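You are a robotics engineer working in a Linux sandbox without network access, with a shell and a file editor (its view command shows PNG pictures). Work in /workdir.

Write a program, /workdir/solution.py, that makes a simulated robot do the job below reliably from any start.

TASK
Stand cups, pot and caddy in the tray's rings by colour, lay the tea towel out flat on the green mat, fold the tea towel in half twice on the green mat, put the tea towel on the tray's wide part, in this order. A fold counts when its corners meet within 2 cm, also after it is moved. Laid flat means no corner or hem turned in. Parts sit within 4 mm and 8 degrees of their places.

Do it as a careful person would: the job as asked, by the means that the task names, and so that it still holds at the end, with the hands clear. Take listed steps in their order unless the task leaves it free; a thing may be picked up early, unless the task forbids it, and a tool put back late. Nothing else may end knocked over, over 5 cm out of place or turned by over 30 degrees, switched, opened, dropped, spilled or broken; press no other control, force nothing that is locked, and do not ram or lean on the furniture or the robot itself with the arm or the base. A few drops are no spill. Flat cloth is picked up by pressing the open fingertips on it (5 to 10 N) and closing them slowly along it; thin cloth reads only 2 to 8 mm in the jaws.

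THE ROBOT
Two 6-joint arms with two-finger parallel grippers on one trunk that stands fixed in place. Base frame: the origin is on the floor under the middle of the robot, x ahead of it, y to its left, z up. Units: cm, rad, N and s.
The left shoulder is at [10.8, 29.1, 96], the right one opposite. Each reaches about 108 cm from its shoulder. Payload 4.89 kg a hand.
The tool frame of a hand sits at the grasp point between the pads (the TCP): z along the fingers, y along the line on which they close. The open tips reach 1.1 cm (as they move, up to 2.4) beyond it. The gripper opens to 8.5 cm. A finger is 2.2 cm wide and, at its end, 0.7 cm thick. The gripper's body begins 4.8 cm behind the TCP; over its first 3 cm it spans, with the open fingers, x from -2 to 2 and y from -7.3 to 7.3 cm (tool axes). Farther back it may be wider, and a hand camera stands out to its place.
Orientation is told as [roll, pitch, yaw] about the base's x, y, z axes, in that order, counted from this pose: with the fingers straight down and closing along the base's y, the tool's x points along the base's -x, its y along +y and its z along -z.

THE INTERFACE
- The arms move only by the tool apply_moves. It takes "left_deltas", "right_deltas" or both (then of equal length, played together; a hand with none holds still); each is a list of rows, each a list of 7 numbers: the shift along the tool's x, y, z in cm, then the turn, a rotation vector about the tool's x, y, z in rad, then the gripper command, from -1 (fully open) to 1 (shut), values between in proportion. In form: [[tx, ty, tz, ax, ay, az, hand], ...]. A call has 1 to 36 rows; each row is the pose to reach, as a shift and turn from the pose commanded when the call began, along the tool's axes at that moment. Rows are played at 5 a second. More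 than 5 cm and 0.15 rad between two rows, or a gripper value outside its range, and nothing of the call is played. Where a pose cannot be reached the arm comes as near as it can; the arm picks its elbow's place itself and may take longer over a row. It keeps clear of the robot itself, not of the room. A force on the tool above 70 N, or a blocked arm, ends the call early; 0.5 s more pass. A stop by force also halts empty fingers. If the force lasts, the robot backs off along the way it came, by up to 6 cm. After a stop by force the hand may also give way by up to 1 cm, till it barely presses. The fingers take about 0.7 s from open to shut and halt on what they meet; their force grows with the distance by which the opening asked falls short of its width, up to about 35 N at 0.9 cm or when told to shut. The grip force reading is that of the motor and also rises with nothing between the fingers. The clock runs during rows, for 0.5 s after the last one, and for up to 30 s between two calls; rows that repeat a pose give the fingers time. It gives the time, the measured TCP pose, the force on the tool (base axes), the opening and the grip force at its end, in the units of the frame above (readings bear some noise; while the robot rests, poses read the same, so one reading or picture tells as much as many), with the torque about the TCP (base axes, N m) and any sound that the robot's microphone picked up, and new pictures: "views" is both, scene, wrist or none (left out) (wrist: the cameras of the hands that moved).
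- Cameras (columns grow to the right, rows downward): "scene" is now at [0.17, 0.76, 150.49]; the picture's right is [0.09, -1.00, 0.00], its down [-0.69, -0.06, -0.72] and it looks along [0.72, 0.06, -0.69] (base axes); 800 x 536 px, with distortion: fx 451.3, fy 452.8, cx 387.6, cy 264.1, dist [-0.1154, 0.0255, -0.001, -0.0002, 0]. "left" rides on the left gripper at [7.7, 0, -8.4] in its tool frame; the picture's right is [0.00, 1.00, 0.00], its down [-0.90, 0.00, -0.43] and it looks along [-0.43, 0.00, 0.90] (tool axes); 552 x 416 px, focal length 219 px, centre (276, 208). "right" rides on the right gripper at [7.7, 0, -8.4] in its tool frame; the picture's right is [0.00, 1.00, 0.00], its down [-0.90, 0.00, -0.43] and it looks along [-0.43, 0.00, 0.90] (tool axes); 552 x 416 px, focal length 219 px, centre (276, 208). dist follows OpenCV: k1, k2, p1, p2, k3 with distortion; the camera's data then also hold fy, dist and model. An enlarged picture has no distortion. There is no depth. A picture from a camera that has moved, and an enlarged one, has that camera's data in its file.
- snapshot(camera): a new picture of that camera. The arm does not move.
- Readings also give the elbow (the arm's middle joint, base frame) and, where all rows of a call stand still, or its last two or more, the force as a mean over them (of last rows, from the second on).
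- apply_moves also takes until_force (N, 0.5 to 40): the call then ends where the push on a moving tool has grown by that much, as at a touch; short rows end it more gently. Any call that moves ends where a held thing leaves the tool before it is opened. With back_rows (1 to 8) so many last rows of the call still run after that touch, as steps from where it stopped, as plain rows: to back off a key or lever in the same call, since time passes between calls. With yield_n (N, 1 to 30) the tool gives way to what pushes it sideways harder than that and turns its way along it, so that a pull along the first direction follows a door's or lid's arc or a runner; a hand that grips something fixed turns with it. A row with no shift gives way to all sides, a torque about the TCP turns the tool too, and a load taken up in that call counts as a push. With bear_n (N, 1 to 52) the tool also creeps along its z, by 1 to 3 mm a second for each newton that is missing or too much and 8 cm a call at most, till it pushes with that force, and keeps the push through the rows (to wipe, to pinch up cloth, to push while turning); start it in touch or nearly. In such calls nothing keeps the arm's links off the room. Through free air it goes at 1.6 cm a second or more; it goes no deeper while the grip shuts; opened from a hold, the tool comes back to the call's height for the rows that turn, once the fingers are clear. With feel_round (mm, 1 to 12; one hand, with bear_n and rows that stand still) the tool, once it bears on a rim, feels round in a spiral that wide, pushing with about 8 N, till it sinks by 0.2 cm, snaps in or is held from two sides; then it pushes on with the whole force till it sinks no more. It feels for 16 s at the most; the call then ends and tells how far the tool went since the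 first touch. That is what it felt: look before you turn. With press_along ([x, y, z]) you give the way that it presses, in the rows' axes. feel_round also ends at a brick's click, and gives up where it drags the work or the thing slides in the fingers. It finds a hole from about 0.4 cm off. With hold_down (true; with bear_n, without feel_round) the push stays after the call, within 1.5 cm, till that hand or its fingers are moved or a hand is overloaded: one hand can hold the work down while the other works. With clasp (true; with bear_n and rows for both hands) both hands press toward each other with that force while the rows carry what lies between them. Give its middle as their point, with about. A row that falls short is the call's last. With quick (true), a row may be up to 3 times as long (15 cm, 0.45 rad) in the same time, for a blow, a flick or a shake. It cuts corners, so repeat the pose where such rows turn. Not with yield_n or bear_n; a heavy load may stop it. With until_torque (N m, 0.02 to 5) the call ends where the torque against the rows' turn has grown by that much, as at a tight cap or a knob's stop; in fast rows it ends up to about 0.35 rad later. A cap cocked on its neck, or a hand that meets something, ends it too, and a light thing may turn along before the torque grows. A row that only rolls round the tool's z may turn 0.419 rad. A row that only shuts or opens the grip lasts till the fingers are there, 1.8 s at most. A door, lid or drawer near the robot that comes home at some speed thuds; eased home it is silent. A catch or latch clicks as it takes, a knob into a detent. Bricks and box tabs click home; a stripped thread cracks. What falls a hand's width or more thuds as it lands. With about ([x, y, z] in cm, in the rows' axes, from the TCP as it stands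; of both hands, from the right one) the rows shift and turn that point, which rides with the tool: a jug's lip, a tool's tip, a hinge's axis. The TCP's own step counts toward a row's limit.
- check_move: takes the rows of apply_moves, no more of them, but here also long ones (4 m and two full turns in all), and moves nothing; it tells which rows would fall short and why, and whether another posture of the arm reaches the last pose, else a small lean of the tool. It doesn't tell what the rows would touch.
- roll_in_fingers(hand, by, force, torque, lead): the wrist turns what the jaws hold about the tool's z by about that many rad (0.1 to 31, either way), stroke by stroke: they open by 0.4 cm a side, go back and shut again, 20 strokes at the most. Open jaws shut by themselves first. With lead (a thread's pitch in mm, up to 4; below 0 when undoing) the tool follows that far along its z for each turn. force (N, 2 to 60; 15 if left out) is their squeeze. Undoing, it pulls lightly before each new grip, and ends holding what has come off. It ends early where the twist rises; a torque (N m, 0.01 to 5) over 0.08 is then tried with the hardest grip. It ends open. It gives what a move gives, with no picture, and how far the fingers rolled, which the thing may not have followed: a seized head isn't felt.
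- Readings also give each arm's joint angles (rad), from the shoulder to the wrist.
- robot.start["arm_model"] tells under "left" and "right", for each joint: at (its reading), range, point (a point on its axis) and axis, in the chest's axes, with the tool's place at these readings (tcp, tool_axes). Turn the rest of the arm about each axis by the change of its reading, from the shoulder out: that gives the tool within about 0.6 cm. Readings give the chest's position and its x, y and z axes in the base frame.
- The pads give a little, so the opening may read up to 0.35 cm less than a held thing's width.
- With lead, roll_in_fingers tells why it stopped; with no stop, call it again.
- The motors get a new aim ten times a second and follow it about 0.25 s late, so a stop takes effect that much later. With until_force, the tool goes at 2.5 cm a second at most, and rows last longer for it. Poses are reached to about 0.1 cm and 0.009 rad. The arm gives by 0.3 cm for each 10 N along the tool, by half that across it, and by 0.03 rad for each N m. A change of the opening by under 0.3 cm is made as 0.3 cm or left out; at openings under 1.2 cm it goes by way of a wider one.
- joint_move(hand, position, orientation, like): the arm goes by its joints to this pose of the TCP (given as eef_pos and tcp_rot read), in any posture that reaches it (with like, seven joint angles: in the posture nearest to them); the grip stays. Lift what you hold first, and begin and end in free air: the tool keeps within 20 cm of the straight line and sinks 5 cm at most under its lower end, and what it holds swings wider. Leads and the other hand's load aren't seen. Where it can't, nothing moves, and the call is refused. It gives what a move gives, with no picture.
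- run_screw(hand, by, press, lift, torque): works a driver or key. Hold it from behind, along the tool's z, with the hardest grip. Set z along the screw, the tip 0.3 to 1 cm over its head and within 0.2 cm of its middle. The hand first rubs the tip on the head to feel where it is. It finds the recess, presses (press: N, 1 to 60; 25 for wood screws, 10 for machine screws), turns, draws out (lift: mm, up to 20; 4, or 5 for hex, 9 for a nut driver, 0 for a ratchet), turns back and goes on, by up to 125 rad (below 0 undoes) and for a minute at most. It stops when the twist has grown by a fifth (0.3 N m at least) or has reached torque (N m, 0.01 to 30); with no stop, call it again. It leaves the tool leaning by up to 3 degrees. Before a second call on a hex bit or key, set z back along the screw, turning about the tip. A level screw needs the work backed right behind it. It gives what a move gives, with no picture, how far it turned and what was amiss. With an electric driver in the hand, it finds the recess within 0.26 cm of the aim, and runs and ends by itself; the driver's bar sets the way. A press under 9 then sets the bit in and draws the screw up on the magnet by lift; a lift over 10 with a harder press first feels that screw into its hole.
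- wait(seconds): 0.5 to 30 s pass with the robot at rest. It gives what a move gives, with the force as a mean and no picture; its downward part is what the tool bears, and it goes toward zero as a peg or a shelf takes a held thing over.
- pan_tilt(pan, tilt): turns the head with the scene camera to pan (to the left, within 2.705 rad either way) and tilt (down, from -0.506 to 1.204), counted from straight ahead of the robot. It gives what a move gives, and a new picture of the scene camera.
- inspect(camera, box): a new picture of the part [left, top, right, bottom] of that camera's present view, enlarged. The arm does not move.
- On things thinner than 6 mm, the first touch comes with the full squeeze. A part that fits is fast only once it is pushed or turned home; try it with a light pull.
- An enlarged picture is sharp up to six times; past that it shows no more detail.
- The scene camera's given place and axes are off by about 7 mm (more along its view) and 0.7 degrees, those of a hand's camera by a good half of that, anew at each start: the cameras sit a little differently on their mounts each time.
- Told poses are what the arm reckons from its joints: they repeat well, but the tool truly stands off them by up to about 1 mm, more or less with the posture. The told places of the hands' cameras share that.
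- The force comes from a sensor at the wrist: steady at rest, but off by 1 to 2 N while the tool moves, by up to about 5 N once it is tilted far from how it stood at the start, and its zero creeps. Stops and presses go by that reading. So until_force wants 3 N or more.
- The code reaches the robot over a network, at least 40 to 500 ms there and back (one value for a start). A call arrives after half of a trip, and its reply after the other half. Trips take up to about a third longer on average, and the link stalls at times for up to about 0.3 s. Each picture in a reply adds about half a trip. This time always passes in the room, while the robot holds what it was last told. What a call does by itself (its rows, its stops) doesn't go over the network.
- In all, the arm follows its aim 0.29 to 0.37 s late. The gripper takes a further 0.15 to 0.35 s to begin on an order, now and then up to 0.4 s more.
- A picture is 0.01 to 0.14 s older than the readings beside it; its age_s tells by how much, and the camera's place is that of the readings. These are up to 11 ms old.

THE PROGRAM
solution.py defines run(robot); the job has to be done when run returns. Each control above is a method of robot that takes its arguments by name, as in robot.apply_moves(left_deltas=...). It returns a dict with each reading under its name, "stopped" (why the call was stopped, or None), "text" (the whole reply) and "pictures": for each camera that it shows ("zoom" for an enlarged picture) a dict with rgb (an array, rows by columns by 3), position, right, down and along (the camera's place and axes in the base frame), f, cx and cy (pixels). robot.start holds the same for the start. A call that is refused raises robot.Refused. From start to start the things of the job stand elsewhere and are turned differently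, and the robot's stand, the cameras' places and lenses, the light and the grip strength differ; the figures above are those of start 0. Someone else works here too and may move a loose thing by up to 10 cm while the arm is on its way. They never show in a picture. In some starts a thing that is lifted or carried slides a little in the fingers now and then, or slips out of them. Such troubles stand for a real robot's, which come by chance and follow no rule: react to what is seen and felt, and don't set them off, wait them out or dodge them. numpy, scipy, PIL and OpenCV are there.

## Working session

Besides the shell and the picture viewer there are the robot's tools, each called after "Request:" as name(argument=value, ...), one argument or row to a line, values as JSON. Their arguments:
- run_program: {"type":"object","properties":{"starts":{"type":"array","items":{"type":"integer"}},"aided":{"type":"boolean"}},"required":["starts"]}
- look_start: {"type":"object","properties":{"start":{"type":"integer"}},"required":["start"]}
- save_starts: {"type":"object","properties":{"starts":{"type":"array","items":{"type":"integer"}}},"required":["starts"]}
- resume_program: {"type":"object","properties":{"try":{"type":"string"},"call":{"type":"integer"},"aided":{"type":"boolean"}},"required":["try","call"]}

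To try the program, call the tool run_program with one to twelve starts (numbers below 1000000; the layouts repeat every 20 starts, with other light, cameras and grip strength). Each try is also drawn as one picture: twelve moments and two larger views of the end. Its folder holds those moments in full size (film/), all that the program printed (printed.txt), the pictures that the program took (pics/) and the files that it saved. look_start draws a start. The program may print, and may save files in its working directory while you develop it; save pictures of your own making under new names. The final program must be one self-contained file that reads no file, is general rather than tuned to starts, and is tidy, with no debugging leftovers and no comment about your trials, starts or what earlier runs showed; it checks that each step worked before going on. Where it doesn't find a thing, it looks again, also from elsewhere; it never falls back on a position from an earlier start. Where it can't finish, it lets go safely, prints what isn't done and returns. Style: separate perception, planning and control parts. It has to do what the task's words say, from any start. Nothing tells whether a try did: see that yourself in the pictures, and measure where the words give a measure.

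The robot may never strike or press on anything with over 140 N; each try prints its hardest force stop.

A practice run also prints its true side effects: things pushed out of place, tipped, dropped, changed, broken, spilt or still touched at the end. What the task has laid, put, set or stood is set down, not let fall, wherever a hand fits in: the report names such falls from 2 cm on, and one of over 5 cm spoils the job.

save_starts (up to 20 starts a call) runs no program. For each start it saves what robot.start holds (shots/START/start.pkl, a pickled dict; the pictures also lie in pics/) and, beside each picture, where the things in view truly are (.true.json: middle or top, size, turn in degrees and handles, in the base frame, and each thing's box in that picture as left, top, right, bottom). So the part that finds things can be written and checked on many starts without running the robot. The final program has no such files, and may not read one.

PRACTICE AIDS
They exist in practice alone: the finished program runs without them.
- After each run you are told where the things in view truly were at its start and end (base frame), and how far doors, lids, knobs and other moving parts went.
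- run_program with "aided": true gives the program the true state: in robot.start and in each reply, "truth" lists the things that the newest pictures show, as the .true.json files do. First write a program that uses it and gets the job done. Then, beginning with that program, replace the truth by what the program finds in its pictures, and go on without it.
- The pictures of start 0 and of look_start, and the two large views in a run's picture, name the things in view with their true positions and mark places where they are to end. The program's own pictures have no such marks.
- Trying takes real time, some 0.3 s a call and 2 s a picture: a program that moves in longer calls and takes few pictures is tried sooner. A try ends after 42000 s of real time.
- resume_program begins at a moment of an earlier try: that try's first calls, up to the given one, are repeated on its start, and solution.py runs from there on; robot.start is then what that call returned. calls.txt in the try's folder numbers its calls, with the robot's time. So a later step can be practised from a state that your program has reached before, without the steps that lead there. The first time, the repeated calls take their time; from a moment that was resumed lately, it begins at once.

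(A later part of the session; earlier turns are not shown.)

```bash
cd /workdir; cat src/72_tea_set.py src/90_run.py; for s in 88 89 91; do echo == $s; grep -E "CORNERS|FOLDED" runs/043_start$s/log.txt | cut -c1-330 | head -24; done
```

```text
# ======================================================================================
# The job: cups, pot and caddy into their rings
# ======================================================================================

@dataclass
class TeaSet:
    """The tray, the kind that each ring is meant for, and the things that were found."""
    table: Table
    tray: Tray
    kinds: list
    things: list
    towel_spots: np.ndarray

    def seated(self, ring):
        return next((thing for thing in self.things if thing.kind is self.kinds[ring] and thing.tilt < 0.1
                     and distance(thing.foot[:2], self.tray.seat(ring)[:2]) < 0.45), None)

    def missing(self, kind):
        return kind.count - sum(thing.kind is kind for thing in self.things)

    def others(self, thing):
        return [other for other in self.things if other is not thing]

    def obstacles_for(self, thing):
        return Obstacles(self.tray, self.others(thing), self.towel_spots,
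                         self.table.farthest_x, self.table.tray_side[1][1] + 3.0)

    @property
    def loose(self):
        seated = [self.seated(ring) for ring in range(4)]
        return [thing for thing in self.things if thing not in seated]


def view_table(rig, middle, corners, variant):
    """Views of a part of the table from the head and from two places of the left hand."""
    swing = 0.35 * (0, 1, -1)[variant % 3]
    rig.park(["left"])
    views = [rig.look("scene", corners)]
    for aside, yaw in ((8.0, swing - 0.5), (-8.0, swing + 0.5)):
        rig.go("left", rig.arms["left"].viewpoint(middle + (0, aside, 0), 38.0, yaw, 0.15))
        views.append(rig.look("left"))
    return views


def view_tray_side(rig, table, variant):
    corners = table.mat.centre + list(itertools.product((-28.0, 30.0), (15.0, 69.0)))
    return view_table(rig, at_height(table.mat.centre + (0.0, 39.0), table.z), at_height(corners, table.z), variant)


def seek_missing(rig, tea_set, views, region):
    """Looks from close by at the places in a region where missing things may stand or lie."""
    def looked_at(guess):
        close_views = []
        for pose in close_viewpoints(rig.arms["left"], guess, tea_set.obstacles_for(None)):
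            rig.go("left", pose)
            close_views.append(rig.look("left"))
        return find_pose(views + close_views, guess, tea_set.tray)

    for kind in filter(tea_set.missing, KINDS):
        found = []
        for guess in find_likely(views, kind, region, tea_set.tray, tea_set.things):
            found = apart(found + [looked_at(guess)])
            if sum(thing.score > 0.58 for thing in found) >= tea_set.missing(kind):
                break
        for thing in found:
            if tea_set.missing(kind) and thing.score > 0.46 and not thing.overlaps(tea_set.things):
                tea_set.things.append(thing)


def survey_tea_set(rig, table, variant, known=None):
    """Finds the tray and the things. Rings that things hide keep the kinds known before."""
    views = view_tray_side(rig, table, variant)
    tray, fit = refine_tray(views, known.tray, known.things) if known else (None, 0.0)
    tray = tray if fit > 0.5 else find_tray(views, *table.tray_side, table.z)
    kinds = tray and (known.kinds if known else ring_kinds(views, tray))
    if not kinds:
        raise Trouble("the tray and its rings were not found")
    tea_set = TeaSet(table, tray, kinds, find_standing(views, table.tray_side, tray),
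                     stripe_spots(views[0], *table.tray_side, table.z + 2.0))
    seek_missing(rig, tea_set, views, table.tray_side)
    if variant % 3 == 2 and any(map(tea_set.missing, KINDS)):
        views = view_table(rig, at_height(table.mat.centre, table.z), at_height(table.mat.corners(4.0), table.z), 0)
        seek_missing(rig, tea_set, views, table.other_side)
    return tea_set


def holds_thing(rig, kind):
    return rig.asked["left"] + 0.15 < rig.opening("left") < 2 * kind.radius + 0.2


def pick_up(rig, carry):
    """Looks at the thing from close by, grips it and lifts it to the carrying height."""
    def raised(height):
        return drawn_up(carry.grasp.pose(thing, carry.pick_spin), height)

    thing, name, width = carry.thing, carry.thing.kind.name, 2 * carry.thing.kind.radius
    rise = carry.obstacles.carried(thing).foot[2] - thing.foot[2]
    rig.preset(["left"], width + PICK_GAP)
    rig.go("left", raised(rise))
    view = rig.look("left")
    seen = refine_place([view], thing, 1.0)
    if seen.score < 0.25 or colour_share([view], seen)[0] < 0.15:
        raise Trouble(f"the {name} is no longer where it was")
    thing.foot = seen.foot
    if rig.go_until_touch("left", raised(min(rise, 5.0)), raised(0.0), pace=0.5, force=6.0):
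        raise Trouble(f"the fingers met something above the {name}")
    rig.grip(["left"], width - SQUEEZE)
    if not holds_thing(rig, thing.kind):
        raise Trouble(f"the {name} is not between the fingers")
    rig.carries_thing = True
    rig.go("left", raised(rise), pace=2.0)


def sight_ring(rig, tea_set, carry):
    """Notes from the hand's camera how the thing sits in the jaws and where the tray stands."""
    view, pose = rig.look("left"), rig.pose("left")
    held = refine_held(view, carry.grasp.held(carry.thing.kind, pose), pose.axes[:, 1])
    if held.score > 0.45:
        carry.grasp = Grasp.seen(held, pose)
    tray, fit = refine_tray([view], tea_set.tray, tea_set.others(carry.thing) + [held], reach=0.6)
    if fit < 0.35:
        raise Trouble("the tray is no longer where it was")
    tea_set.tray = tray


def lower_into_ring(rig, tea_set, carry, ring):
    """Steers the held thing over its ring by sight and lowers it till it stands on the floor."""
    def over_seat(above):
        return carry.grasp.pose(Thing(kind, tea_set.tray.seat(ring) + above * UP, UP), carry.goal_spin)

    def height():
        return carry.grasp.held(kind, rig.pose("left")).foot[2] - tea_set.tray.floor_z

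    kind, arm = carry.thing.kind, rig.arms["left"]
    sight_ring(rig, tea_set, carry)
    crowding = carry.obstacles.crowding(*arm.shape_at(over_seat(0.4), 2 * kind.radius - 0.2))
    if crowding == math.inf or not arm.reaches(over_seat(0.0), 0.3):
        raise Trouble(f"the {kind.name} has shifted in the fingers")
    for _ in range(2):
        rig.go("left", over_seat(6.0), over_seat(1.9), pace=1.5)
        sight_ring(rig, tea_set, carry)
        rig.go_until_touch("left", over_seat(1.3), over_seat(-1.6), pace=0.2)
        if height() > 0.22:
            rig.feel_for_hole("left")
        if height() < 0.35 and holds_thing(rig, kind):
            return
    raise Trouble(f"the {kind.name} does not go into its ring")


def lower_onto_ground(rig, carry):
    rig.go_until_touch("left", carry.grasp.pose(carry.goal.moved(-0.5 * UP), carry.goal_spin), pace=0.4)


def let_go_of(rig, kind):
    rig.grip(["left"], 2 * kind.radius + RELEASE_GAP)
    rig.go("left", drawn_up(rig.pose("left"), CARRY_HEIGHT - Tray.FLOOR), pace=2.0)


def carry_out(rig, carry, lower):
    """Picks a thing up, brings it over its goal, lowers it and lets go; or else puts it back."""
    pick_up(rig, carry)
    try:
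        rig.go("left", *carry.path(rig.arms["left"])[1:], pace=STEADY)
        lower()
    except Trouble:
        if holds_thing(rig, carry.thing.kind):
            path = carry.way_back.path(rig.arms["left"])
            rig.rise(["left"], path[0].position[2])
            rig.go("left", *path[1:], pace=STEADY)
            lower_onto_ground(rig, carry.way_back)
            let_go_of(rig, carry.thing.kind)
        raise
    let_go_of(rig, carry.thing.kind)


def fill_ring(rig, tea_set, ring):
    """Brings a loose thing of the ring's kind into the ring, the handiest one unless one has tipped
    over. Tells whether it could."""
    goal = Thing(tea_set.kinds[ring], tea_set.tray.seat(ring), UP)
    things = [thing for thing in tea_set.loose if thing.kind is goal.kind]
    carry = cheapest(plan_carry(rig.arms["left"], thing, goal, tea_set.obstacles_for(thing))
                     for thing in [thing for thing in things if thing.tilt > 0.1] or things)
    if carry:
        carry_out(rig, carry, lambda: lower_into_ring(rig, tea_set, carry, ring))
        carry.thing.foot, carry.thing.axis = tea_set.tray.seat(ring), UP
    return carry is not None


def make_way(rig, tea_set, ring):
    """Takes aside onto the mat whatever keeps a ring from being filled: a thing that blocks it or
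    has tipped over, else a neighbour of the wanted thing, else that thing itself."""
    def remoteness(thing):
        places = [tea_set.tray.seat(ring)] + [other.middle for other in wanted if other is not thing]
        return min(min(distance(thing.middle[:2], place[:2]) for place in places) + 2.0 * (thing not in loose),
                   5.0 if thing.tilt > 0.1 else 9.5 if thing in wanted else math.inf)

    table, kind, loose = tea_set.table, tea_set.kinds[ring], tea_set.loose
    wanted = [thing for thing in loose if thing.kind is kind]
    spots = np.array([table.near_x, table.left_y]) + list(itertools.product((10, 18, 26), (-6, -12)))
    for thing in sorted(tea_set.things if wanted else [], key=remoteness):
        carry = remoteness(thing) < 10.0 and plan_aside(rig.arms["left"], thing, spots,
                                                        tea_set.obstacles_for(thing))
        if carry:
            return carry_out(rig, carry, lambda: lower_onto_ground(rig, carry))
    raise Trouble(f"no {kind.name} was found within reach")


def seat_tea_set(rig, table, tea_set=None):
    """Fills the rings until a fresh look shows each thing in its own; returns that look."""
    cleared_for = None
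    for attempt in range(16):
        try:
            tea_set = survey_tea_set(rig, table, attempt, tea_set)
            empty = [ring for ring in ring_order(rig.arms["left"], tea_set.tray)
                     if not tea_set.seated(ring)]
            if not empty:
                return tea_set
            for ring in sorted(empty, key=lambda ring: ring != cleared_for):
                if not fill_ring(rig, tea_set, ring):
                    make_way(rig, tea_set, ring)
                    cleared_for = ring
                    break
        except Trouble as trouble:
            print(f"Looking again: {trouble}.")
            rig.grip(["left"], min(max(rig.opening("left"), 2 * CUP.radius) + RELEASE_GAP, FULLY_OPEN))
        rig.rise(["left"], table.z + 22)
        rig.preset(["left"], FULLY_OPEN)
    raise Trouble("not all of the cups, pot and caddy could be stood in their rings")


# ======================================================================================
# The job as a whole
# ======================================================================================

def withdraw(rig):
    """Opens the jaws where they are and takes the hands up and away."""
    for hand in HANDS:
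        try:
            if rig.asked[hand] < rig.opening(hand) - 0.07:
                rig.grip([hand], min(rig.opening(hand) + 2.0, FULLY_OPEN))
            rig.rise([hand], PARKED[hand].position[2] - 10.0)
            rig.park([hand])
        except Trouble as trouble:
            print(f"The {hand} hand could not be taken away: {trouble}.")


def run(robot):
    rig = Rig(robot)
    to_do = ["stand cups, pot and caddy in their rings",
             "spread the towel, fold it twice and put it on the tray",
             "make sure that cups, pot and caddy still stand in their rings"]
    try:
        table = measure_table(rig)
        tea_set = seat_tea_set(rig, table)
        del to_do[0]
        fold_onto_tray(rig, table, tea_set)
        del to_do[0]
        seat_tea_set(rig, table, tea_set)
        print("Done.")
    except Trouble as trouble:
        print(f"Stopped: {trouble}. Not done: {'; '.join(to_do)}.")
    withdraw(rig)
== 88
   > CORNERS hand lack [0.02, 1.07, 0.14, 2.08] jut [0.22, 0.37, 0.08, 0.43] skew 2.1 d [29.2 29.2] b [43.51 43.02] | head lack [0.09, 1.06, 0.12, 2.12] jut [0.22, 0.59, 0.3, 0.22] skew 2.2 d [29.38 29.16] b [43.35 43.  ] | true [[62.5, -34.8, 72.1], [90.5, -32.0, 72.1], [91.3, 9.6, 72.8], [65.2, 5.1, 72.1]]
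   > CORNERS hand lack [0.11, 1.11, 0.06, 0.38] jut [0.16, 0.35, 0.14, 0.24] skew 1.4 d [29.54 29.55] b [43.42 43.46] | head lack [0.16, 1.06, 0.1, 0.43] jut [0.15, 0.55, 0.42, 0.16] skew 1.4 d [29.63 29.58] b [43.29 43.4 ] | true [[62.0, -38.4, 72.1], [90.0, -35.9, 72.1], [91.2, 5.8, 72.7], [61.7, 4.7, 72.1]]
   > CORNERS hand lack [0.07, 1.08, 0.13, 0.4] jut [0.22, 0.3, 0.12, 0.3] skew 1.1 d [29.53 29.37] b [43.77 43.55] | head lack [0.13, 1.05, 0.14, 0.39] jut [0.18, 0.48, 0.44, 0.19] skew 1.1 d [29.62 29.43] b [43.66 43.48] | true [[62.2, -38.5, 72.1], [90.3, -36.2, 72.1], [91.2, 5.8, 72.8], [61.8, 4.6, 72.1]]
   > CORNERS hand lack [0.26, 0.13, 0.12, 1.13] jut [0.16, 0.24, 0.23, 0.14] skew 0.8 d [29.67 29.32] b [43.26 43.59] | head lack [0.6, 0.13, 0.16, 1.07] jut [0.19, 0.29, 0.16, 0.1] skew 0.8 d [29.62 29.23] b [43.13 43.53] | true [[61.2, -37.6, 72.7], [90.6, -37.4, 72.1], [90.8, 5.7, 72.1], [62.8, 4.3, 72.1]]
   > CORNERS hand lack [0.42, 0.03, 0.07, 0.39] jut [0.07, 0.32, 0.41, 0.16] skew 0.7 d [29.66 29.24] b [43.16 43.88] | head lack [0.5, 0.04, 0.04, 0.36] jut [0.07, 0.43, 0.39, 0.05] skew 0.7 d [29.64 29.24] b [43.09 43.77] | true [[61.7, -37.5, 72.4], [91.4, -37.0, 72.1], [91.8, 5.8, 72.1], [62.2, 6.1, 72.1]]
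   > CORNERS hand lack [0.36, 0.14, 0.06, 0.45] jut [0.06, 0.25, 0.4, 0.12] skew 0.1 d [29.74 29.29] b [43.49 43.9 ] | head lack [0.54, 0.12, 0.02, 0.32] jut [0.08, 0.26, 0.28, 0.08] skew 0.2 d [29.7  29.31] b [43.38 43.78] | true [[61.9, -37.5, 72.4], [91.6, -37.3, 72.1], [91.7, 5.9, 72.1], [62.3, 6.2, 72.1]]
   > CORNERS hand lack [0.37, 0.13, 0.08, 0.39] jut [0.07, 0.24, 0.32, 0.11] skew 0.1 d [29.75 29.3 ] b [43.5  43.91] | head lack [0.49, 0.13, -0.02, 0.31] jut [0.08, 0.26, 0.29, 0.09] skew 0.2 d [29.71 29.3 ] b [43.4  43.78] | true [[61.9, -37.5, 72.4], [91.6, -37.3, 72.1], [91.7, 5.9, 72.1], [62.3, 6.2, 72.1]]
   > FOLDED hand lack [0.22, 0.48, -0.08, 0.11] jut [0.06, 0.17, 0.24, 0.12] skew 0.1 d [29.98 29.97] b [22.03 22.  ] | head lack [0.42, 0.54, -0.13, 0.15] jut [0.12, 0.24, 0.77, 0.08] skew 0.1 d [29.83 29.98] b [21.92 22.05] | true [[60.4, -30.2, 72.7], [90.0, -30.3, 72.1], [90.6, -29.9, 72.1], [62.3, -28.8, 72.3]]
   > FOLDED hand lack [0.34, 0.61, -0.01, 0.12] jut [0.14, 0.24, 0.16, 0.28] skew 0.7 d [14.54 14.56] b [21.86 22.19] | head lack [0.4, 0.74, 0.11, 0.32] jut [0.14, 0.32, 0.17, 0.09] skew 0.0 d [15.22 14.74] b [21.96 22.02] | true [[74.0, -12.1, 72.1], [74.5, -11.5, 72.1], [74.7, -11.3, 72.2], [72.6, -10.5, 72.7]]
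== 89
   > CORNERS hand lack [1.41, 0.44, 0.11, 0.02] jut [0.12, 0.14, 0.2, 0.2] skew 1.2 d [29.42 29.17] b [43.6 43.7] | head lack [1.74, 0.49, 0.38, -0.0] jut [0.1, 0.12, 0.13, 0.5] skew 1.0 d [29.62 28.43] b [43.46 43.57] | true [[62.4, -29.5, 73.1], [90.2, -32.3, 72.1], [90.4, 10.8, 72.1], [61.2, 11.7, 72.6]]
   > CORNERS hand lack [1.41, 0.36, 0.07, 0.23] jut [0.15, 0.25, 0.35, 0.14] skew 0.9 d [29.36 29.42] b [43.42 43.86] | head lack [1.74, 0.4, -0.02, 0.05] jut [0.13, 0.14, 0.45, 0.3] skew 0.8 d [29.49 28.94] b [43.33 43.78] | true [[63.4, -29.5, 73.3], [91.3, -31.7, 72.1], [91.6, 11.2, 72.1], [61.9, 12.0, 72.3]]
   > CORNERS hand lack [1.05, 0.33, 0.05, 0.17] jut [0.15, 0.16, 0.35, 0.1] skew 0.7 d [29.49 29.43] b [43.38 43.92] | head lack [1.61, 0.37, 0.05, 0.03] jut [0.17, 0.14, 0.44, 0.35] skew 0.6 d [29.58 28.97] b [43.3  43.79] | true [[62.8, -30.4, 73.8], [91.3, -31.7, 72.1], [91.5, 11.1, 72.1], [61.9, 12.0, 72.3]]
   > CORNERS hand lack [1.06, 0.4, 0.02, 0.18] jut [0.18, 0.18, 0.33, 0.13] skew 0.8 d [29.49 29.49] b [43.46 43.78] | head lack [1.59, 0.38, 0.03, 0.01] jut [0.18, 0.13, 0.43, 0.32] skew 0.7 d [29.61 29.02] b [43.37 43.68] | true [[62.8, -30.2, 73.9], [91.3, -31.7, 72.1], [91.5, 11.2, 72.1], [61.8, 12.0, 72.3]]
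   > CORNERS hand lack [0.93, 0.33, 0.05, 0.15] jut [0.18, 0.14, 0.38, 0.17] skew 0.8 d [29.5  29.49] b [43.45 43.86] | head lack [1.53, 0.38, 0.03, 0.07] jut [0.15, 0.12, 0.47, 0.32] skew 0.7 d [29.58 29.03] b [43.36 43.71] | true [[62.7, -30.4, 73.9], [91.3, -31.7, 72.1], [91.5, 11.2, 72.1], [61.8, 12.0, 72.3]]
   > CORNERS hand lack [1.0, 0.29, 0.11, 0.17] jut [0.14, 0.19, 0.36, 0.14] skew 0.6 d [29.46 29.5 ] b [43.49 43.81] | head lack [1.61, 0.37, 0.02, 0.05] jut [0.17, 0.15, 0.39, 0.31] skew 0.5 d [29.58 29.03] b [43.43 43.7 ] | true [[62.8, -30.3, 73.9], [91.3, -31.7, 72.1], [91.6, 11.3, 72.1], [61.9, 12.0, 72.3]]
   > CORNERS hand lack [1.26, 0.52, 0.23, 0.11] jut [0.09, 0.24, 0.14, 0.11] skew 0.7 d [29.58 29.35] b [43.58 43.66] | head lack [1.63, 0.6, 0.19, 0.12] jut [0.12, 0.19, 0.1, 0.4] skew 0.6 d [29.69 28.87] b [43.48 43.51] | true [[62.9, -29.6, 73.1], [90.7, -31.6, 72.1], [90.6, 11.5, 72.1], [61.4, 11.9, 72.5]]
   > CORNERS hand lack [1.26, 0.43, 0.12, 0.22] jut [0.14, 0.14, 0.21, 0.07] skew 0.7 d [29.39 29.56] b [43.65 43.87] | head lack [1.65, 0.5, 0.09, 0.08] jut [0.08, 0.19, 0.26, 0.31] skew 0.5 d [29.48 29.12] b [43.57 43.75] | true [[63.6, -30.0, 73.1], [91.4, -31.7, 72.1], [91.4, 11.3, 72.1], [61.8, 11.8, 72.3]]
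   > CORNERS hand lack [1.0, 0.44, 0.22, 0.19] jut [0.1, 0.17, 0.17, 0.07] skew 0.6 d [29.46 29.52] b [43.6  43.96] | head lack [1.57, 0.49, 0.07, 0.06] jut [0.13, 0.18, 0.25, 0.36] skew 0.5 d [29.55 29.07] b [43.5  43.82] | true [[63.0, -30.7, 73.8], [91.4, -31.7, 72.1], [91.4, 11.3, 72.1], [61.8, 11.8, 72.3]]
   > CORNERS hand lack [1.01, 0.44, 0.14, 0.29] jut [0.15, 0.21, 0.26, 0.09] skew 0.6 d [29.45 29.56] b [43.57 43.89] | head lack [1.59, 0.47, 0.1, 0.17] jut [0.11, 0.23, 0.33, 0.28] skew 0.5 d [29.55 29.08] b [43.49 43.77] | true [[63.1, -30.7, 73.8], [91.4, -31.6, 72.1], [91.3, 11.3, 72.1], [61.8, 11.7, 72.3]]
   > CORNERS hand lack [1.02, 0.45, 0.22, 0.32] jut [0.09, 0.25, 0.23, 0.14] skew 0.4 d [29.61 29.55] b [43.5  43.96] | head lack [1.57, 0.46, 0.13, 0.1] jut [0.18, 0.23, 0.19, 0.23] skew 0.3 d [29.64 29.17] b [43.41 43.79] | true [[62.9, -31.1, 73.8], [91.2, -31.9, 72.1], [91.1, 11.0, 72.1], [61.5, 11.3, 72.3]]
   > CORNERS hand lack [1.0, 0.44, 0.2, 0.28] jut [0.09, 0.29, 0.27, 0.16] skew 0.5 d [29.47 29.53] b [43.63 43.94] | head lack [1.58, 0.41, 0.07, 0.08] jut [0.08, 0.26, 0.33, 0.26] skew 0.4 d [29.57 29.08] b [43.57 43.82] | true [[62.9, -30.6, 73.9], [91.3, -31.6, 72.1], [91.4, 11.4, 72.1], [61.7, 11.8, 72.3]]
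   > CORNERS hand lack [1.46, 0.46, 0.25, 0.56] jut [0.19, 0.2, 0.15, 0.2] skew 0.6 d [29.46 29.48] b [43.63 43.77] | head lack [1.8, 0.53, 0.11, 0.83] jut [0.24, 0.13, 0.19, 0.12] skew 0.5 d [29.56 29.11] b [43.55 43.62] | true [[64.5, -30.6, 73.2], [92.0, -32.3, 72.1], [92.1, 10.8, 72.1], [63.0, 10.7, 73.0]]
   > CORNERS hand lack [1.45, 0.44, 0.25, 0.51] jut [0.16, 0.2, 0.17, 0.09] skew 0.4 d [29.59 29.57] b [43.77 43.88] | head lack [1.85, 0.49, 0.17, 0.77] jut [0.16, 0.18, 0.22, 0.04] skew 0.4 d [29.68 29.22] b [43.67 43.73] | true [[63.7, -30.1, 73.2], [91.3, -31.9, 72.1], [91.3, 11.3, 72.1], [62.1, 11.2, 72.9]]
   > CORNERS hand lack [1.07, 0.42, 0.23, 0.5] jut [0.15, 0.22, 0.16, 0.11] skew 0.3 d [29.63 29.51] b [43.73 43.93] | head lack [1.74, 0.47, 0.15, 0.69] jut [0.11, 0.24, 0.13, 0.04] skew 0.2 d [29.71 29.24] b [43.63 43.78] | true [[62.8, -30.8, 74.0], [91.2, -31.9, 72.1], [91.3, 11.2, 72.1], [62.1, 11.2, 72.8]]
   > CORNERS hand lack [1.04, 0.38, 0.21, 0.42] jut [0.12, 0.16, 0.17, 0.11] skew 0.4 d [29.61 29.55] b [43.68 43.87] | head lack [1.74, 0.44, 0.11, 0.71] jut [0.15, 0.18, 0.24, 0.03] skew 0.4 d [29.74 29.23] b [43.59 43.74] | true [[63.1, -30.8, 73.9], [91.4, -31.7, 72.1], [91.3, 11.4, 72.1], [62.0, 11.3, 72.8]]
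   > CORNERS hand lack [1.09, 0.48, 0.21, 0.53] jut [0.12, 0.18, 0.16, 0.14] skew 0.4 d [29.58 29.52] b [43.61 43.88] | head lack [1.78, 0.48, 0.11, 0.72] jut [0.19, 0.22, 0.2, 0.04] skew 0.3 d [29.71 29.25] b [43.56 43.78] | true [[63.1, -30.8, 73.9], [91.4, -31.7, 72.1], [91.3, 11.4, 72.1], [62.1, 11.3, 72.8]]
   > CORNERS hand lack [1.1, 0.38, 0.14, 0.51] jut [0.11, 0.17, 0.21, 0.07] skew 0.4 d [29.58 29.54] b [43.59 43.91] | head lack [1.76, 0.46, 0.12, 0.71] jut [0.1, 0.23, 0.28, 0.04] skew 0.3 d [29.69 29.26] b [43.53 43.82] | true [[63.2, -30.8, 73.9], [91.5, -31.6, 72.1], [91.3, 11.4, 72.1], [62.0, 11.3, 72.8]]
   > CORNERS hand lack [1.31, 0.46, 0.13, 0.44] jut [0.1, 0.15, 0.27, 0.17] skew 0.5 d [29.62 29.41] b [43.57 43.86] | head lack [1.72, 0.44, 0.09, 0.68] jut [0.09, 0.13, 0.2, 0.1] skew 0.5 d [29.65 29.13] b [43.43 43.7 ] | true [[63.0, -30.3, 73.1], [90.8, -31.7, 72.1], [90.5, 11.4, 72.1], [61.4, 11.3, 72.8]]
   > CORNERS hand lack [1.32, 0.35, 0.08, 0.49] jut [0.17, 0.14, 0.27, 0.09] skew 0.3 d [29.58 29.58] b [43.65 43.88] | head lack [1.77, 0.34, 0.07, 0.7] jut [0.15, 0.14, 0.28, 0.07] skew 0.2 d [29.61 29.38] b [43.58 43.75] | true [[63.5, -30.1, 73.1], [91.3, -31.6, 72.1], [91.3, 11.5, 72.1], [62.0, 11.4, 72.7]]
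   > CORNERS hand lack [1.04, 0.37, 0.11, 0.47] jut [0.13, 0.23, 0.29, 0.11] skew 0.3 d [29.55 29.65] b [43.64 43.93] | head lack [1.69, 0.34, 0.07, 0.66] jut [0.15, 0.13, 0.27, 0.14] skew 0.2 d [29.59 29.39] b [43.58 43.76] | true [[62.8, -30.8, 73.9], [91.3, -31.6, 72.1], [91.3, 11.5, 72.1], [62.0, 11.5, 72.7]]
   > CORNERS hand lack [1.04, 0.35, 0.12, 0.46] jut [0.07, 0.18, 0.32, 0.18] skew 0.4 d [29.61 29.53] b [43.62 43.91] | head lack [1.71, 0.37, 0.07, 0.63] jut [0.12, 0.15, 0.39, 0.08] skew 0.2 d [29.64 29.32] b [43.57 43.77] | true [[63.0, -30.9, 73.9], [91.5, -31.6, 72.1], [91.2, 11.5, 72.1], [61.9, 11.3, 72.7]]
   > CORNERS hand lack [1.05, 0.34, 0.18, 0.49] jut [0.08, 0.18, 0.19, 0.15] skew 0.1 d [29.65 29.46] b [43.71 44.01] | head lack [1.7, 0.4, 0.09, 0.65] jut [0.14, 0.13, 0.34, 0.06] skew 0.1 d [29.71 29.24] b [43.64 43.83] | true [[62.6, -31.1, 73.9], [91.1, -31.9, 72.1], [91.1, 11.3, 72.1], [61.9, 11.1, 72.7]]
   > CORNERS hand lack [1.02, 0.35, 0.14, 0.46] jut [0.06, 0.24, 0.24, 0.17] skew 0.3 d [29.55 29.61] b [43.81 43.92] | head lack [1.69, 0.35, 0.09, 0.62] jut [0.12, 0.18, 0.35, 0.15] skew 0.2 d [29.6  29.37] b [43.71 43.76] | true [[63.0, -30.9, 73.9], [91.5, -31.7, 72.1], [91.2, 11.6, 72.1], [61.8, 11.3, 72.7]]
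== 91
```

```bash
cd /workdir; cat src/30_towel.py src/74_towel.py src/75_flat.py
```

```text
# ======================================================================================
# Perception: the towel
# ======================================================================================

TOWEL_LENGTH, TOWEL_WIDTH = 43.3, 29.4
TOWEL_AREA = TOWEL_LENGTH * TOWEL_WIDTH
STRIPE_PITCH, STRIPE_WIDTH = 4.92, 1.03


def thin_blue(rgb, seen, cell):
    """Which cells of a top view are blue and too narrow for anything but a stripe."""
    blue = is_blue(rgb) & seen
    return blue & ~opened(blue, 2.0 / cell)


def stripe_spots(view, low, high, z, spacing=2.0):
    """Places at height z in a region where the towel's blue stripes are seen."""
    top = TopView(view, low, high, z, 0.25)
    stripes = thin_blue(top.rgb, top.seen, top.cell)
    spots = top.grid[stripes & heaviest_patch(closed(stripes, 12), stripes)]
    return spacing * np.unique(np.rint(spots / spacing), axis=0)


def stripes_end(spots, outward):
    """Where the stripes of a heap end on one side, and the way that they run there."""
    near_end = spots[spots @ outward > (spots @ outward).max() - 5.0]
    gaps = (near_end[:, None] - near_end).reshape(-1, 2)
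    gaps = gaps[np.linalg.norm(gaps, axis=1) < 3.0]
    way = np.linalg.eigh(gaps.T @ gaps + 0.1 * len(gaps) * np.outer(outward, outward))[1][:, 1]
    way = way * np.sign(way @ outward)
    last = near_end[near_end @ way > (near_end @ way).max() - 3.0] @ left_of(way)
    return (near_end @ way).max() * way + (last.min() + last.max()) / 2 * left_of(way), way


@dataclass(eq=False)
class Tip:
    """A point of the towel's outline that juts out, with the directions of its two edges.

    likeness (0 to 1) tells how much it looks like one of the towel's own corners; then
    `along` follows the long hem.
    """
    place: np.ndarray
    along: np.ndarray
    across: np.ndarray
    likeness: float


@dataclass
class Corner:
    """Where a corner of the spread towel belongs, and how far inward of that the cloth begins."""
    place: np.ndarray
    inward: np.ndarray
    lack: float

    @property
    def is_turned_in(self):
        return self.lack > 0.85


class TowelView:
    """The towel's outline and stripes, as one view shows them on a plain, level ground."""

    CELL = 0.15

    def __init__(self, view, ground, z, has_ground_colour):
        corners = ground.corners(2.0)
        self.top = top = TopView(view, corners.min(axis=0), corners.max(axis=0), z + 0.15, self.CELL)
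        rgb = cv2.GaussianBlur(top.rgb, (0, 0), 0.8)
        within = (ground.margin(top.grid) > 0.35) & top.seen
        self.stripes = thin_blue(rgb, within, self.CELL)
        self.bare = has_ground_colour(rgb) & within
        if self.bare.any():
            tints = np.stack(chroma(rgb), axis=-1)
            usual = np.median(tints[self.bare], axis=0)
            self.bare &= tints @ usual > usual @ usual / 2
        cloth = heaviest_patch(opened(within & ~self.bare, 2), self.stripes)
        self.outline = self.trace_outline(cloth) if (cloth & self.stripes).any() else np.zeros((0, 2))
        cloth = np.zeros(cloth.shape, np.uint8)
        if len(self.outline):
            self.outline = self.sharpened(self.outline, view, z + 0.15)
            cv2.fillPoly(cloth, [np.int32(np.rint((self.outline - top.low) / self.CELL))[:, ::-1]], 1)
        self.area = cloth.sum() * self.CELL ** 2
        self.is_open = self.area > 0.75 * TOWEL_AREA
        self.depth = (ndimage.distance_transform_edt(cloth)
                      - ndimage.distance_transform_edt(1 - cloth)) * self.CELL

    def trace_outline(self, cloth, step=0.2):
        """Evenly spaced points round the cloth, counterclockwise."""
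        contours = cv2.findContours(np.uint8(cloth), cv2.RETR_EXTERNAL, cv2.CHAIN_APPROX_NONE)[0]
        points = self.top.place(max(contours, key=len)[::-1, 0, ::-1])
        points = ndimage.gaussian_filter1d(points, 1.0, axis=0, mode="wrap")
        if cv2.contourArea(np.float32(points), oriented=True) < 0:
            points = points[::-1]
        travelled = np.r_[0, np.cumsum(np.linalg.norm(np.diff(points, axis=0), axis=1))]
        stations = np.arange(0, travelled[-1], step)
        return np.stack([np.interp(stations, travelled, axis) for axis in points.T], axis=1)

    @staticmethod
    def sharpened(outline, view, z):
        """The outline, moved sideways to where the picture changes most steeply."""
        tangents = ndimage.gaussian_filter1d(outline, 2.0, axis=0, order=1, mode="wrap")
        normals = tangents[:, ::-1] * (1, -1) / (np.linalg.norm(tangents, axis=1)[:, None] + 1e-9)
        offsets = np.arange(-0.9, 0.61, 0.05)
        colours = view.sample(view.rgb, at_height(
            outline[:, None] + offsets[:, None] * normals[:, None], z))[0]
        steepness = np.linalg.norm(ndimage.gaussian_filter1d(colours, 1.5, axis=1, order=1), axis=2)
        shifts = offsets[np.argmax(steepness * (np.abs(offsets + 0.1) < 0.45), axis=1)]
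        return outline + ndimage.median_filter(shifts, 7, mode="wrap")[:, None] * normals

    def quadrangle(self):
        return Quadrangle.fitting(self.outline)

    def corners(self):
        """The quadrangle's corners, each with how much of it is missing from the outline."""
        corners = []
        for place, following in self.quadrangle.sides:
            ways = np.array([rotated(unit(following - place), angle)
                             for angle in np.linspace(0.35, 1.22, 30)])
            lacks = ((self.outline - place) @ ways.T).min(axis=0)
            corners.append(Corner(place, ways[np.argmax(lacks)], lacks.max()))
        return corners

    def compare_corners(self, other):
        """Takes in a view from another side: a corner that stands up may look whole from one."""
        if other.area > 0.9 * self.area:
            for corner, same in zip(self.corners, other.corners):
                corner.lack = max(corner.lack, same.lack)

    def is_spread(self, leeway):
        """Whether the towel shows its full size, with at most small corners turned in."""
        if self.area < 0.95 * TOWEL_AREA:
            return False
        outline = self.quadrangle
        lack = max(TOWEL_WIDTH - outline.depths.min(), TOWEL_LENGTH - outline.breadths.min(),
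                   outline.misfit(self.outline))
        return lack < leeway and max(corner.lack for corner in self.corners) < 3.6

    def is_folded_to(self, length, width, leeway):
        """Whether the outline is that of layers which lie on each other and have this size."""
        if self.area < 0.85 * length * width:
            return False
        outline = self.quadrangle
        shorter, longer = sorted((outline.depths, outline.breadths), key=sum)
        return max(*(longer - length), *(shorter - width), outline.misfit(self.outline)) < leeway

    def stripe_normals(self):
        """The direction across each stripe as a complex number of twice its angle; else zero."""
        dx, dy = np.gradient(ndimage.gaussian_filter(np.float32(self.stripes), 2.0))
        doubled = ndimage.gaussian_filter((dx + 1j * dy) ** 2, 4.0)
        return self.stripes * doubled / (np.abs(doubled) + 1e-9)

    def striped_share(self, start, end):
        """The share of a line beside which stripes run along it, as they do by an open long hem."""
        across = left_of(unit(end - start))
        normals = self.top.lookup(self.stripe_normals, np.linspace(start, end, 24)[2:-2, None]
                                  + np.arange(-5.5, 5.6, 0.3)[:, None] * across)
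        return ((normals / complex(*across) ** 2).real > 0.8).any(axis=1).mean()

    def tips(self):
        """The outline's jutting points."""
        ahead, behind = (np.roll(self.outline, shift, axis=0) - self.outline for shift in (-10, 10))
        angles = (np.arctan2(*behind.T[::-1]) - np.arctan2(*ahead.T[::-1])) % (2 * math.pi)
        sharpest = (angles == ndimage.minimum_filter1d(angles, 15, mode="wrap")) & (angles < 2.35)
        return [self.tip_at(index) for index in np.flatnonzero(sharpest)]

    def tip_at(self, index):
        """The tip at a point of the outline, read as the kind of corner that it resembles most."""
        sides = [self.outline.take(index + way * np.arange(3, 19), axis=0, mode="wrap")
                 for way in (1, -1)]
        lines = [(side.mean(axis=0), unit(side[8:].mean(axis=0) - side[:8].mean(axis=0)))
                 for side in sides]
        (a, first), (b, second) = lines
        crossing = a + first * np.linalg.lstsq(np.c_[first, -second], b - a, rcond=None)[0][0]
        place = crossing if distance(crossing, self.outline[index]) < 0.8 else self.outline[index]
        bend = max(np.abs((side - middle) @ left_of(way)).max()
                   for side, (middle, way) in zip(sides, lines))
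        squareness = math.exp(-(first @ second / 0.45) ** 2 - (bend / 0.5) ** 2)
        squareness *= self.top.lookup(self.bare, place - 0.7 * unit(first + second))
        return max((Tip(place, along, across, squareness * self.match(place, along, across, blue_hem))
                    for along, across in ((first, second), (second, first))
                    for blue_hem in (True, False)), key=lambda tip: tip.likeness)

    def match(self, corner, along, across, blue_hem):
        """How well (0 to 1) the stripes next to a point are those at a corner of the towel."""
        def blue_at(depths):
            runs = np.linspace(0.6, 3.6, 11)[:, None, None]
            return self.top.lookup(self.stripes, corner + runs * along + depths[:, None] * across)

        white_width = TOWEL_WIDTH % STRIPE_PITCH - STRIPE_WIDTH
        stripe = (0.0 if blue_hem else white_width) + STRIPE_WIDTH * np.array([0.15, 0.5, 0.85])
        gap = (STRIPE_WIDTH if blue_hem else 0.0) + np.linspace(0.5, white_width - 0.7, 6)
        return float(blue_at(stripe).any(axis=1).mean() * (1 - blue_at(gap).mean()) ** 4)


# ======================================================================================
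# The job: bringing the towel onto the mat and spreading it
# ======================================================================================

def flat_middle(table):
    """Where the spread towel's middle is meant to be: on the mat's near part, in easy reach."""
    return np.array([table.near_x + 4.0 + TOWEL_WIDTH / 2, table.mat.centre[1]])


def look_at_mat(rig, table):
    """The towel as the right hand's camera sees it from above the mat; once it is spread, the head
    checks its corners too."""
    def seen_by(camera):
        return TowelView(rig.look(camera, at_height(frame.corners(), table.z)), table.mat, table.z, is_green)

    middle = flat_middle(table) + 1.5 * AHEAD
    rig.move({"left": [Pose([table.near_x + 5.0, table.left_y + 22.0, table.z + 24.0], -0.6)],
              "right": [rig.arms["right"].viewpoint(at_height(middle, table.z), 52.0)]})
    frame = Rectangle(middle + 2.0 * AHEAD, LEFTWARD, table.mat.length + 4, 48.0)
    towel = seen_by("right")
    if towel.is_spread(1.0):
        towel.compare_corners(seen_by("scene"))
    return towel


def draw_out(rig, table, hand, pinch):
    """Lifts the pinched towel till it hangs freely and draws it out across the mat."""
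    other = HANDS[1 - HANDS.index(hand)]
    hang = math.hypot(TOWEL_LENGTH, TOWEL_WIDTH) - 3.0
    travel = hang + (7.0 if hand == "left" else 0.0)  # the table is free only on the tray's side
    last = np.array([table.near_x + 7.0, table.mat.centre[1] - SIDE[hand] * 20.5])
    turned = turn_between(pinch.ridge, TRAIL[hand])
    rig.rise([other], table.z + 20, BRISK)
    rig.park([other])
    carry_cloth(rig, {hand: [
        pinch.at(pinch.spot, table.z + 12), pinch.at(pinch.spot, table.z + hang + 1, turned / 2),
        *(pinch.at(last + (travel - gone) * TRAIL[hand], table.z + height, turned)
          for gone, height in laying_track(hang - 1.0, travel, 1.6))]}, 4.0)
    release_cloth(rig, [hand], table.clear_z)


def fetch_towel(rig, table, tea_set, misses):
    """Brings the towel onto the mat from wherever the head sees its stripes."""
    rig.park(HANDS)
    view = rig.look("scene")
    seen = {"left": stripe_spots(view, *table.tray_side, table.z + 2.0),
            "right": stripe_spots(view, *table.other_side, table.z + 2.0)}
    hand = "right" if len(seen["right"]) > 2 * len(seen["left"]) + 10 else "left"
    middle = seen[hand].mean(axis=0) if len(seen[hand]) > 3 else np.mean(table.tray_side, axis=0)
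    for standoff in (46.0, 30.0):
        rig.go(hand, rig.arms[hand].viewpoint(at_height(middle, table.z), standoff, 0.0, -0.2))
        spots = stripe_spots(rig.look(hand), middle - 30, middle + 30, table.z + 1.0, 0.25)
        if len(spots) < 40:
            raise Trouble("the towel was not found")
        middle = spots[SIDE[hand] * (spots[:, 1] - np.median(spots[:, 1])) >= 0].mean(axis=0)
    pinch = plan_fetch(rig.arms, hand, spots, tea_set.obstacles_for(None), misses)
    if pinch is None:
        raise Trouble("the fingers cannot get at the towel")
    misses.places.append(pinch.spot)
    take_cloth(rig, {hand: pinch}, table.clear_z)
    draw_out(rig, table, hand, pinch)


def spread_out(rig, table, pinches, way):
    """Lifts the towel with both hands, pulls it taut and lays it out.

    Returns the way it went, or None if it turned out to be held by its diagonal. Then it is laid
    toward the robot, with its tips drawn in so that they stay on the mat.
    """
    take_cloth(rig, pinches, table.clear_z)
    hold, hang, travel, middle = Hold(pinches), TOWEL_WIDTH - 3.4, 38.0, flat_middle(table)
    hold.span -= 1.5
    carry_cloth(rig, hold.paths(hold.lifting(middle, math.pi / 2, table.z, hang + 2.8)), 4.0)
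    hold.span = pull_taut(rig, math.hypot(TOWEL_LENGTH, TOWEL_WIDTH), 0.3) - 0.5
    by_diagonal = hold.span > TOWEL_LENGTH
    way = -AHEAD if by_diagonal else way
    stations = [(middle + (gone - travel + 16.0) * way, table.z + height, math.pi / 2)
                for gone, height in laying_track(hang, travel, 2.0, 16.0)]
    carry_cloth(rig, hold.paths(stations[:1]), STEADY)
    carry_cloth(rig, hold.paths(stations[1:]), STEADY)
    if by_diagonal:
        hold.span = TOWEL_LENGTH - 1.0
        carry_cloth(rig, hold.paths(stations[-1:]), GENTLE)
    release_cloth(rig, HANDS, table.clear_z)
    return None if by_diagonal else way


def open_further(rig, table, towel, misses, ways):
    """Takes the towel on the mat by two tips if two are far enough apart, else by one.

    Returns the way in which both hands laid it out by a hem, if they did. `ways` lists that for
    the lifts so far; what has been tried several times over makes way for something else.
    """
    repeated = [way for way in ways[-2:] if way is not None]
    pinches, way = plan_spread(rig.arms, towel, table.z, misses, sum(repeated, np.zeros(2)) / 3)
    if pinches and (towel.is_open or len(ways) % 6):
        misses.places += [pinch.spot for pinch in pinches.values()]
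        return spread_out(rig, table, pinches, way)
    lift = plan_lift(rig.arms, towel, table.z, misses)
    if lift is None:
        raise Trouble("no tip of the towel is within reach")
    hand, pinch = lift
    misses.places.append(pinch.spot)
    take_cloth(rig, {hand: pinch}, table.clear_z)
    draw_out(rig, table, hand, pinch)
    return None


def free_hands(rig, table):
    """After a mishap: lets go of the towel, laying it down first if a hand has it in the air."""
    aloft = [hand for hand in HANDS if holds_cloth(rig, hand) and rig.tip(hand)[2] > table.z + 4][:1]
    release_cloth(rig, [hand for hand in HANDS if hand not in aloft and (
        holds_cloth(rig, hand) or rig.tip(hand)[2] < table.z + 6)], table.clear_z)
    for hand in aloft:
        over_table = np.maximum(rig.tip(hand)[:2], (table.near_x + 8.0, -math.inf))
        pinch = Pinch(rig.arms[hand], over_table, TRAIL[hand], 0.0, rig.pose(hand))
        try:
            draw_out(rig, table, hand, pinch)
        except Trouble:
            release_cloth(rig, [hand], table.clear_z)


# ======================================================================================
# The job: laying the towel flat. Each step takes a look at it and returns a new one.
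# ======================================================================================

def lies_spread(towel, table):
    """Whether the towel shows its full size and lies across the mat, within easy reach."""
    return (towel.is_spread(1.0) and abs(towel.quadrangle.bearing - math.pi / 2) < 0.35
            and towel.quadrangle.point(0, 0)[0] < flat_middle(table)[0] + 6.0)


def slide_into_place(rig, table, towel, way):
    goal = flat_middle(table) + TOWEL_WIDTH / 2 * way
    slide_cloth(rig, plan_slide(rig.arms, towel, way, goal[0], table.z), PINCH_OPENING, table.clear_z)
    return look_at_mat(rig, table)


def roll_out_hems(rig, table, towel, first_way):
    """Slides a nearly open towel to and fro until no long hem is turned under."""
    for way, least_share in ((first_way, 0.7), (-first_way, 0.87), (first_way, 0.87)):
        if lies_spread(towel, table) or towel.area < least_share * TOWEL_AREA:
            break
        towel = slide_into_place(rig, table, towel, way)
    return towel


def hang_over_edge(rig, table, towel, middle_y):
    strokes = plan_overhang(rig.arms, towel.quadrangle, table.edge_x, middle_y, table.z + 0.15)
    slide_cloth(rig, strokes, WIDE_OPENING, table.clear_z)
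    return look_at_mat(rig, table)


def smooth_corners(rig, table, towel):
    """Lays down corners that stand up, which hardly shows from above, or that lie on top."""
    for pair in ((3, 0), (2, 1)):
        corners = {hand: towel.corners[index] for hand, index in zip(HANDS, pair)}
        scoop_cloth(rig, {hand: plan_scoop(rig.arms[hand], corner,
                                           table.z + (0.1 if corner.is_turned_in else 0.4))
                          for hand, corner in corners.items()}, table.clear_z)
    return look_at_mat(rig, table)


def strip_near_corners(rig, table, towel):
    """Lets the near corners hang over the table's edge and draws them back over it, which
    turns them out."""
    if not any(towel.corners[index].is_turned_in for index in (0, 3)):
        return towel
    towel = hang_over_edge(rig, table, towel, table.mat.centre[1])
    return slide_into_place(rig, table, towel, AHEAD)


def bring_far_corners_near(rig, table, towel):
    """Turns the towel round on the mat if a far corner is turned in."""
    if not any(towel.corners[index].is_turned_in for index in (1, 2)):
        return towel
    for goal in (flat_middle(table) + 4.5 * AHEAD, flat_middle(table)):
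        if towel.is_open:
            strokes = plan_quarter_turn(rig.arms, towel.quadrangle, goal, table.z)
            slide_cloth(rig, strokes, PINCH_OPENING, table.clear_z)
            towel = look_at_mat(rig, table)
    return towel


def square_up(rig, table, towel):
    for _ in range(4):
        if lies_spread(towel, table) and towel.quadrangle.skew > 0.6:
            strokes = plan_squaring(rig.arms, towel.quadrangle, table.z)
            slide_cloth(rig, strokes, PINCH_OPENING, table.clear_z, 0.25)
            towel = look_at_mat(rig, table)
    return towel


def has_corners_out(towel):
    return not any(corner.is_turned_in for corner in towel.corners)


def make_neat(rig, table, towel):
    """Turns a spread towel's corners out, squares it and smooths it."""
    for cure in (strip_near_corners, smooth_corners, bring_far_corners_near, strip_near_corners,
                 smooth_corners, strip_near_corners):
        if lies_spread(towel, table) and not has_corners_out(towel):
            towel = roll_out_hems(rig, table, cure(rig, table, towel), -AHEAD)
    for step in (square_up, smooth_corners):
        if lies_spread(towel, table) and has_corners_out(towel):
            towel = step(rig, table, towel)
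    return towel


def lay_flat(rig, table, tea_set):
    """Works on the towel until a fresh look shows it flat and square; returns its outline."""
    misses, ways, just_laid = Misses(), [None], True
    for _ in range(40):
        try:
            towel = look_at_mat(rig, table)
            if just_laid:
                just_laid = False
                if ways[-1] is not None:
                    towel = roll_out_hems(rig, table, towel, -ways[-1])
                towel = make_neat(rig, table, towel)
            if lies_spread(towel, table) and has_corners_out(towel):
                return towel.quadrangle
            if towel.area < 120:
                fetch_towel(rig, table, tea_set, misses)
                ways = [None]
            else:
                ways.append(open_further(rig, table, towel, misses, ways))
            misses, just_laid = Misses(), True
        except Trouble as trouble:
            print(f"Looking again: {trouble}.")
            free_hands(rig, table)
    raise Trouble("the towel could not be laid flat")
```

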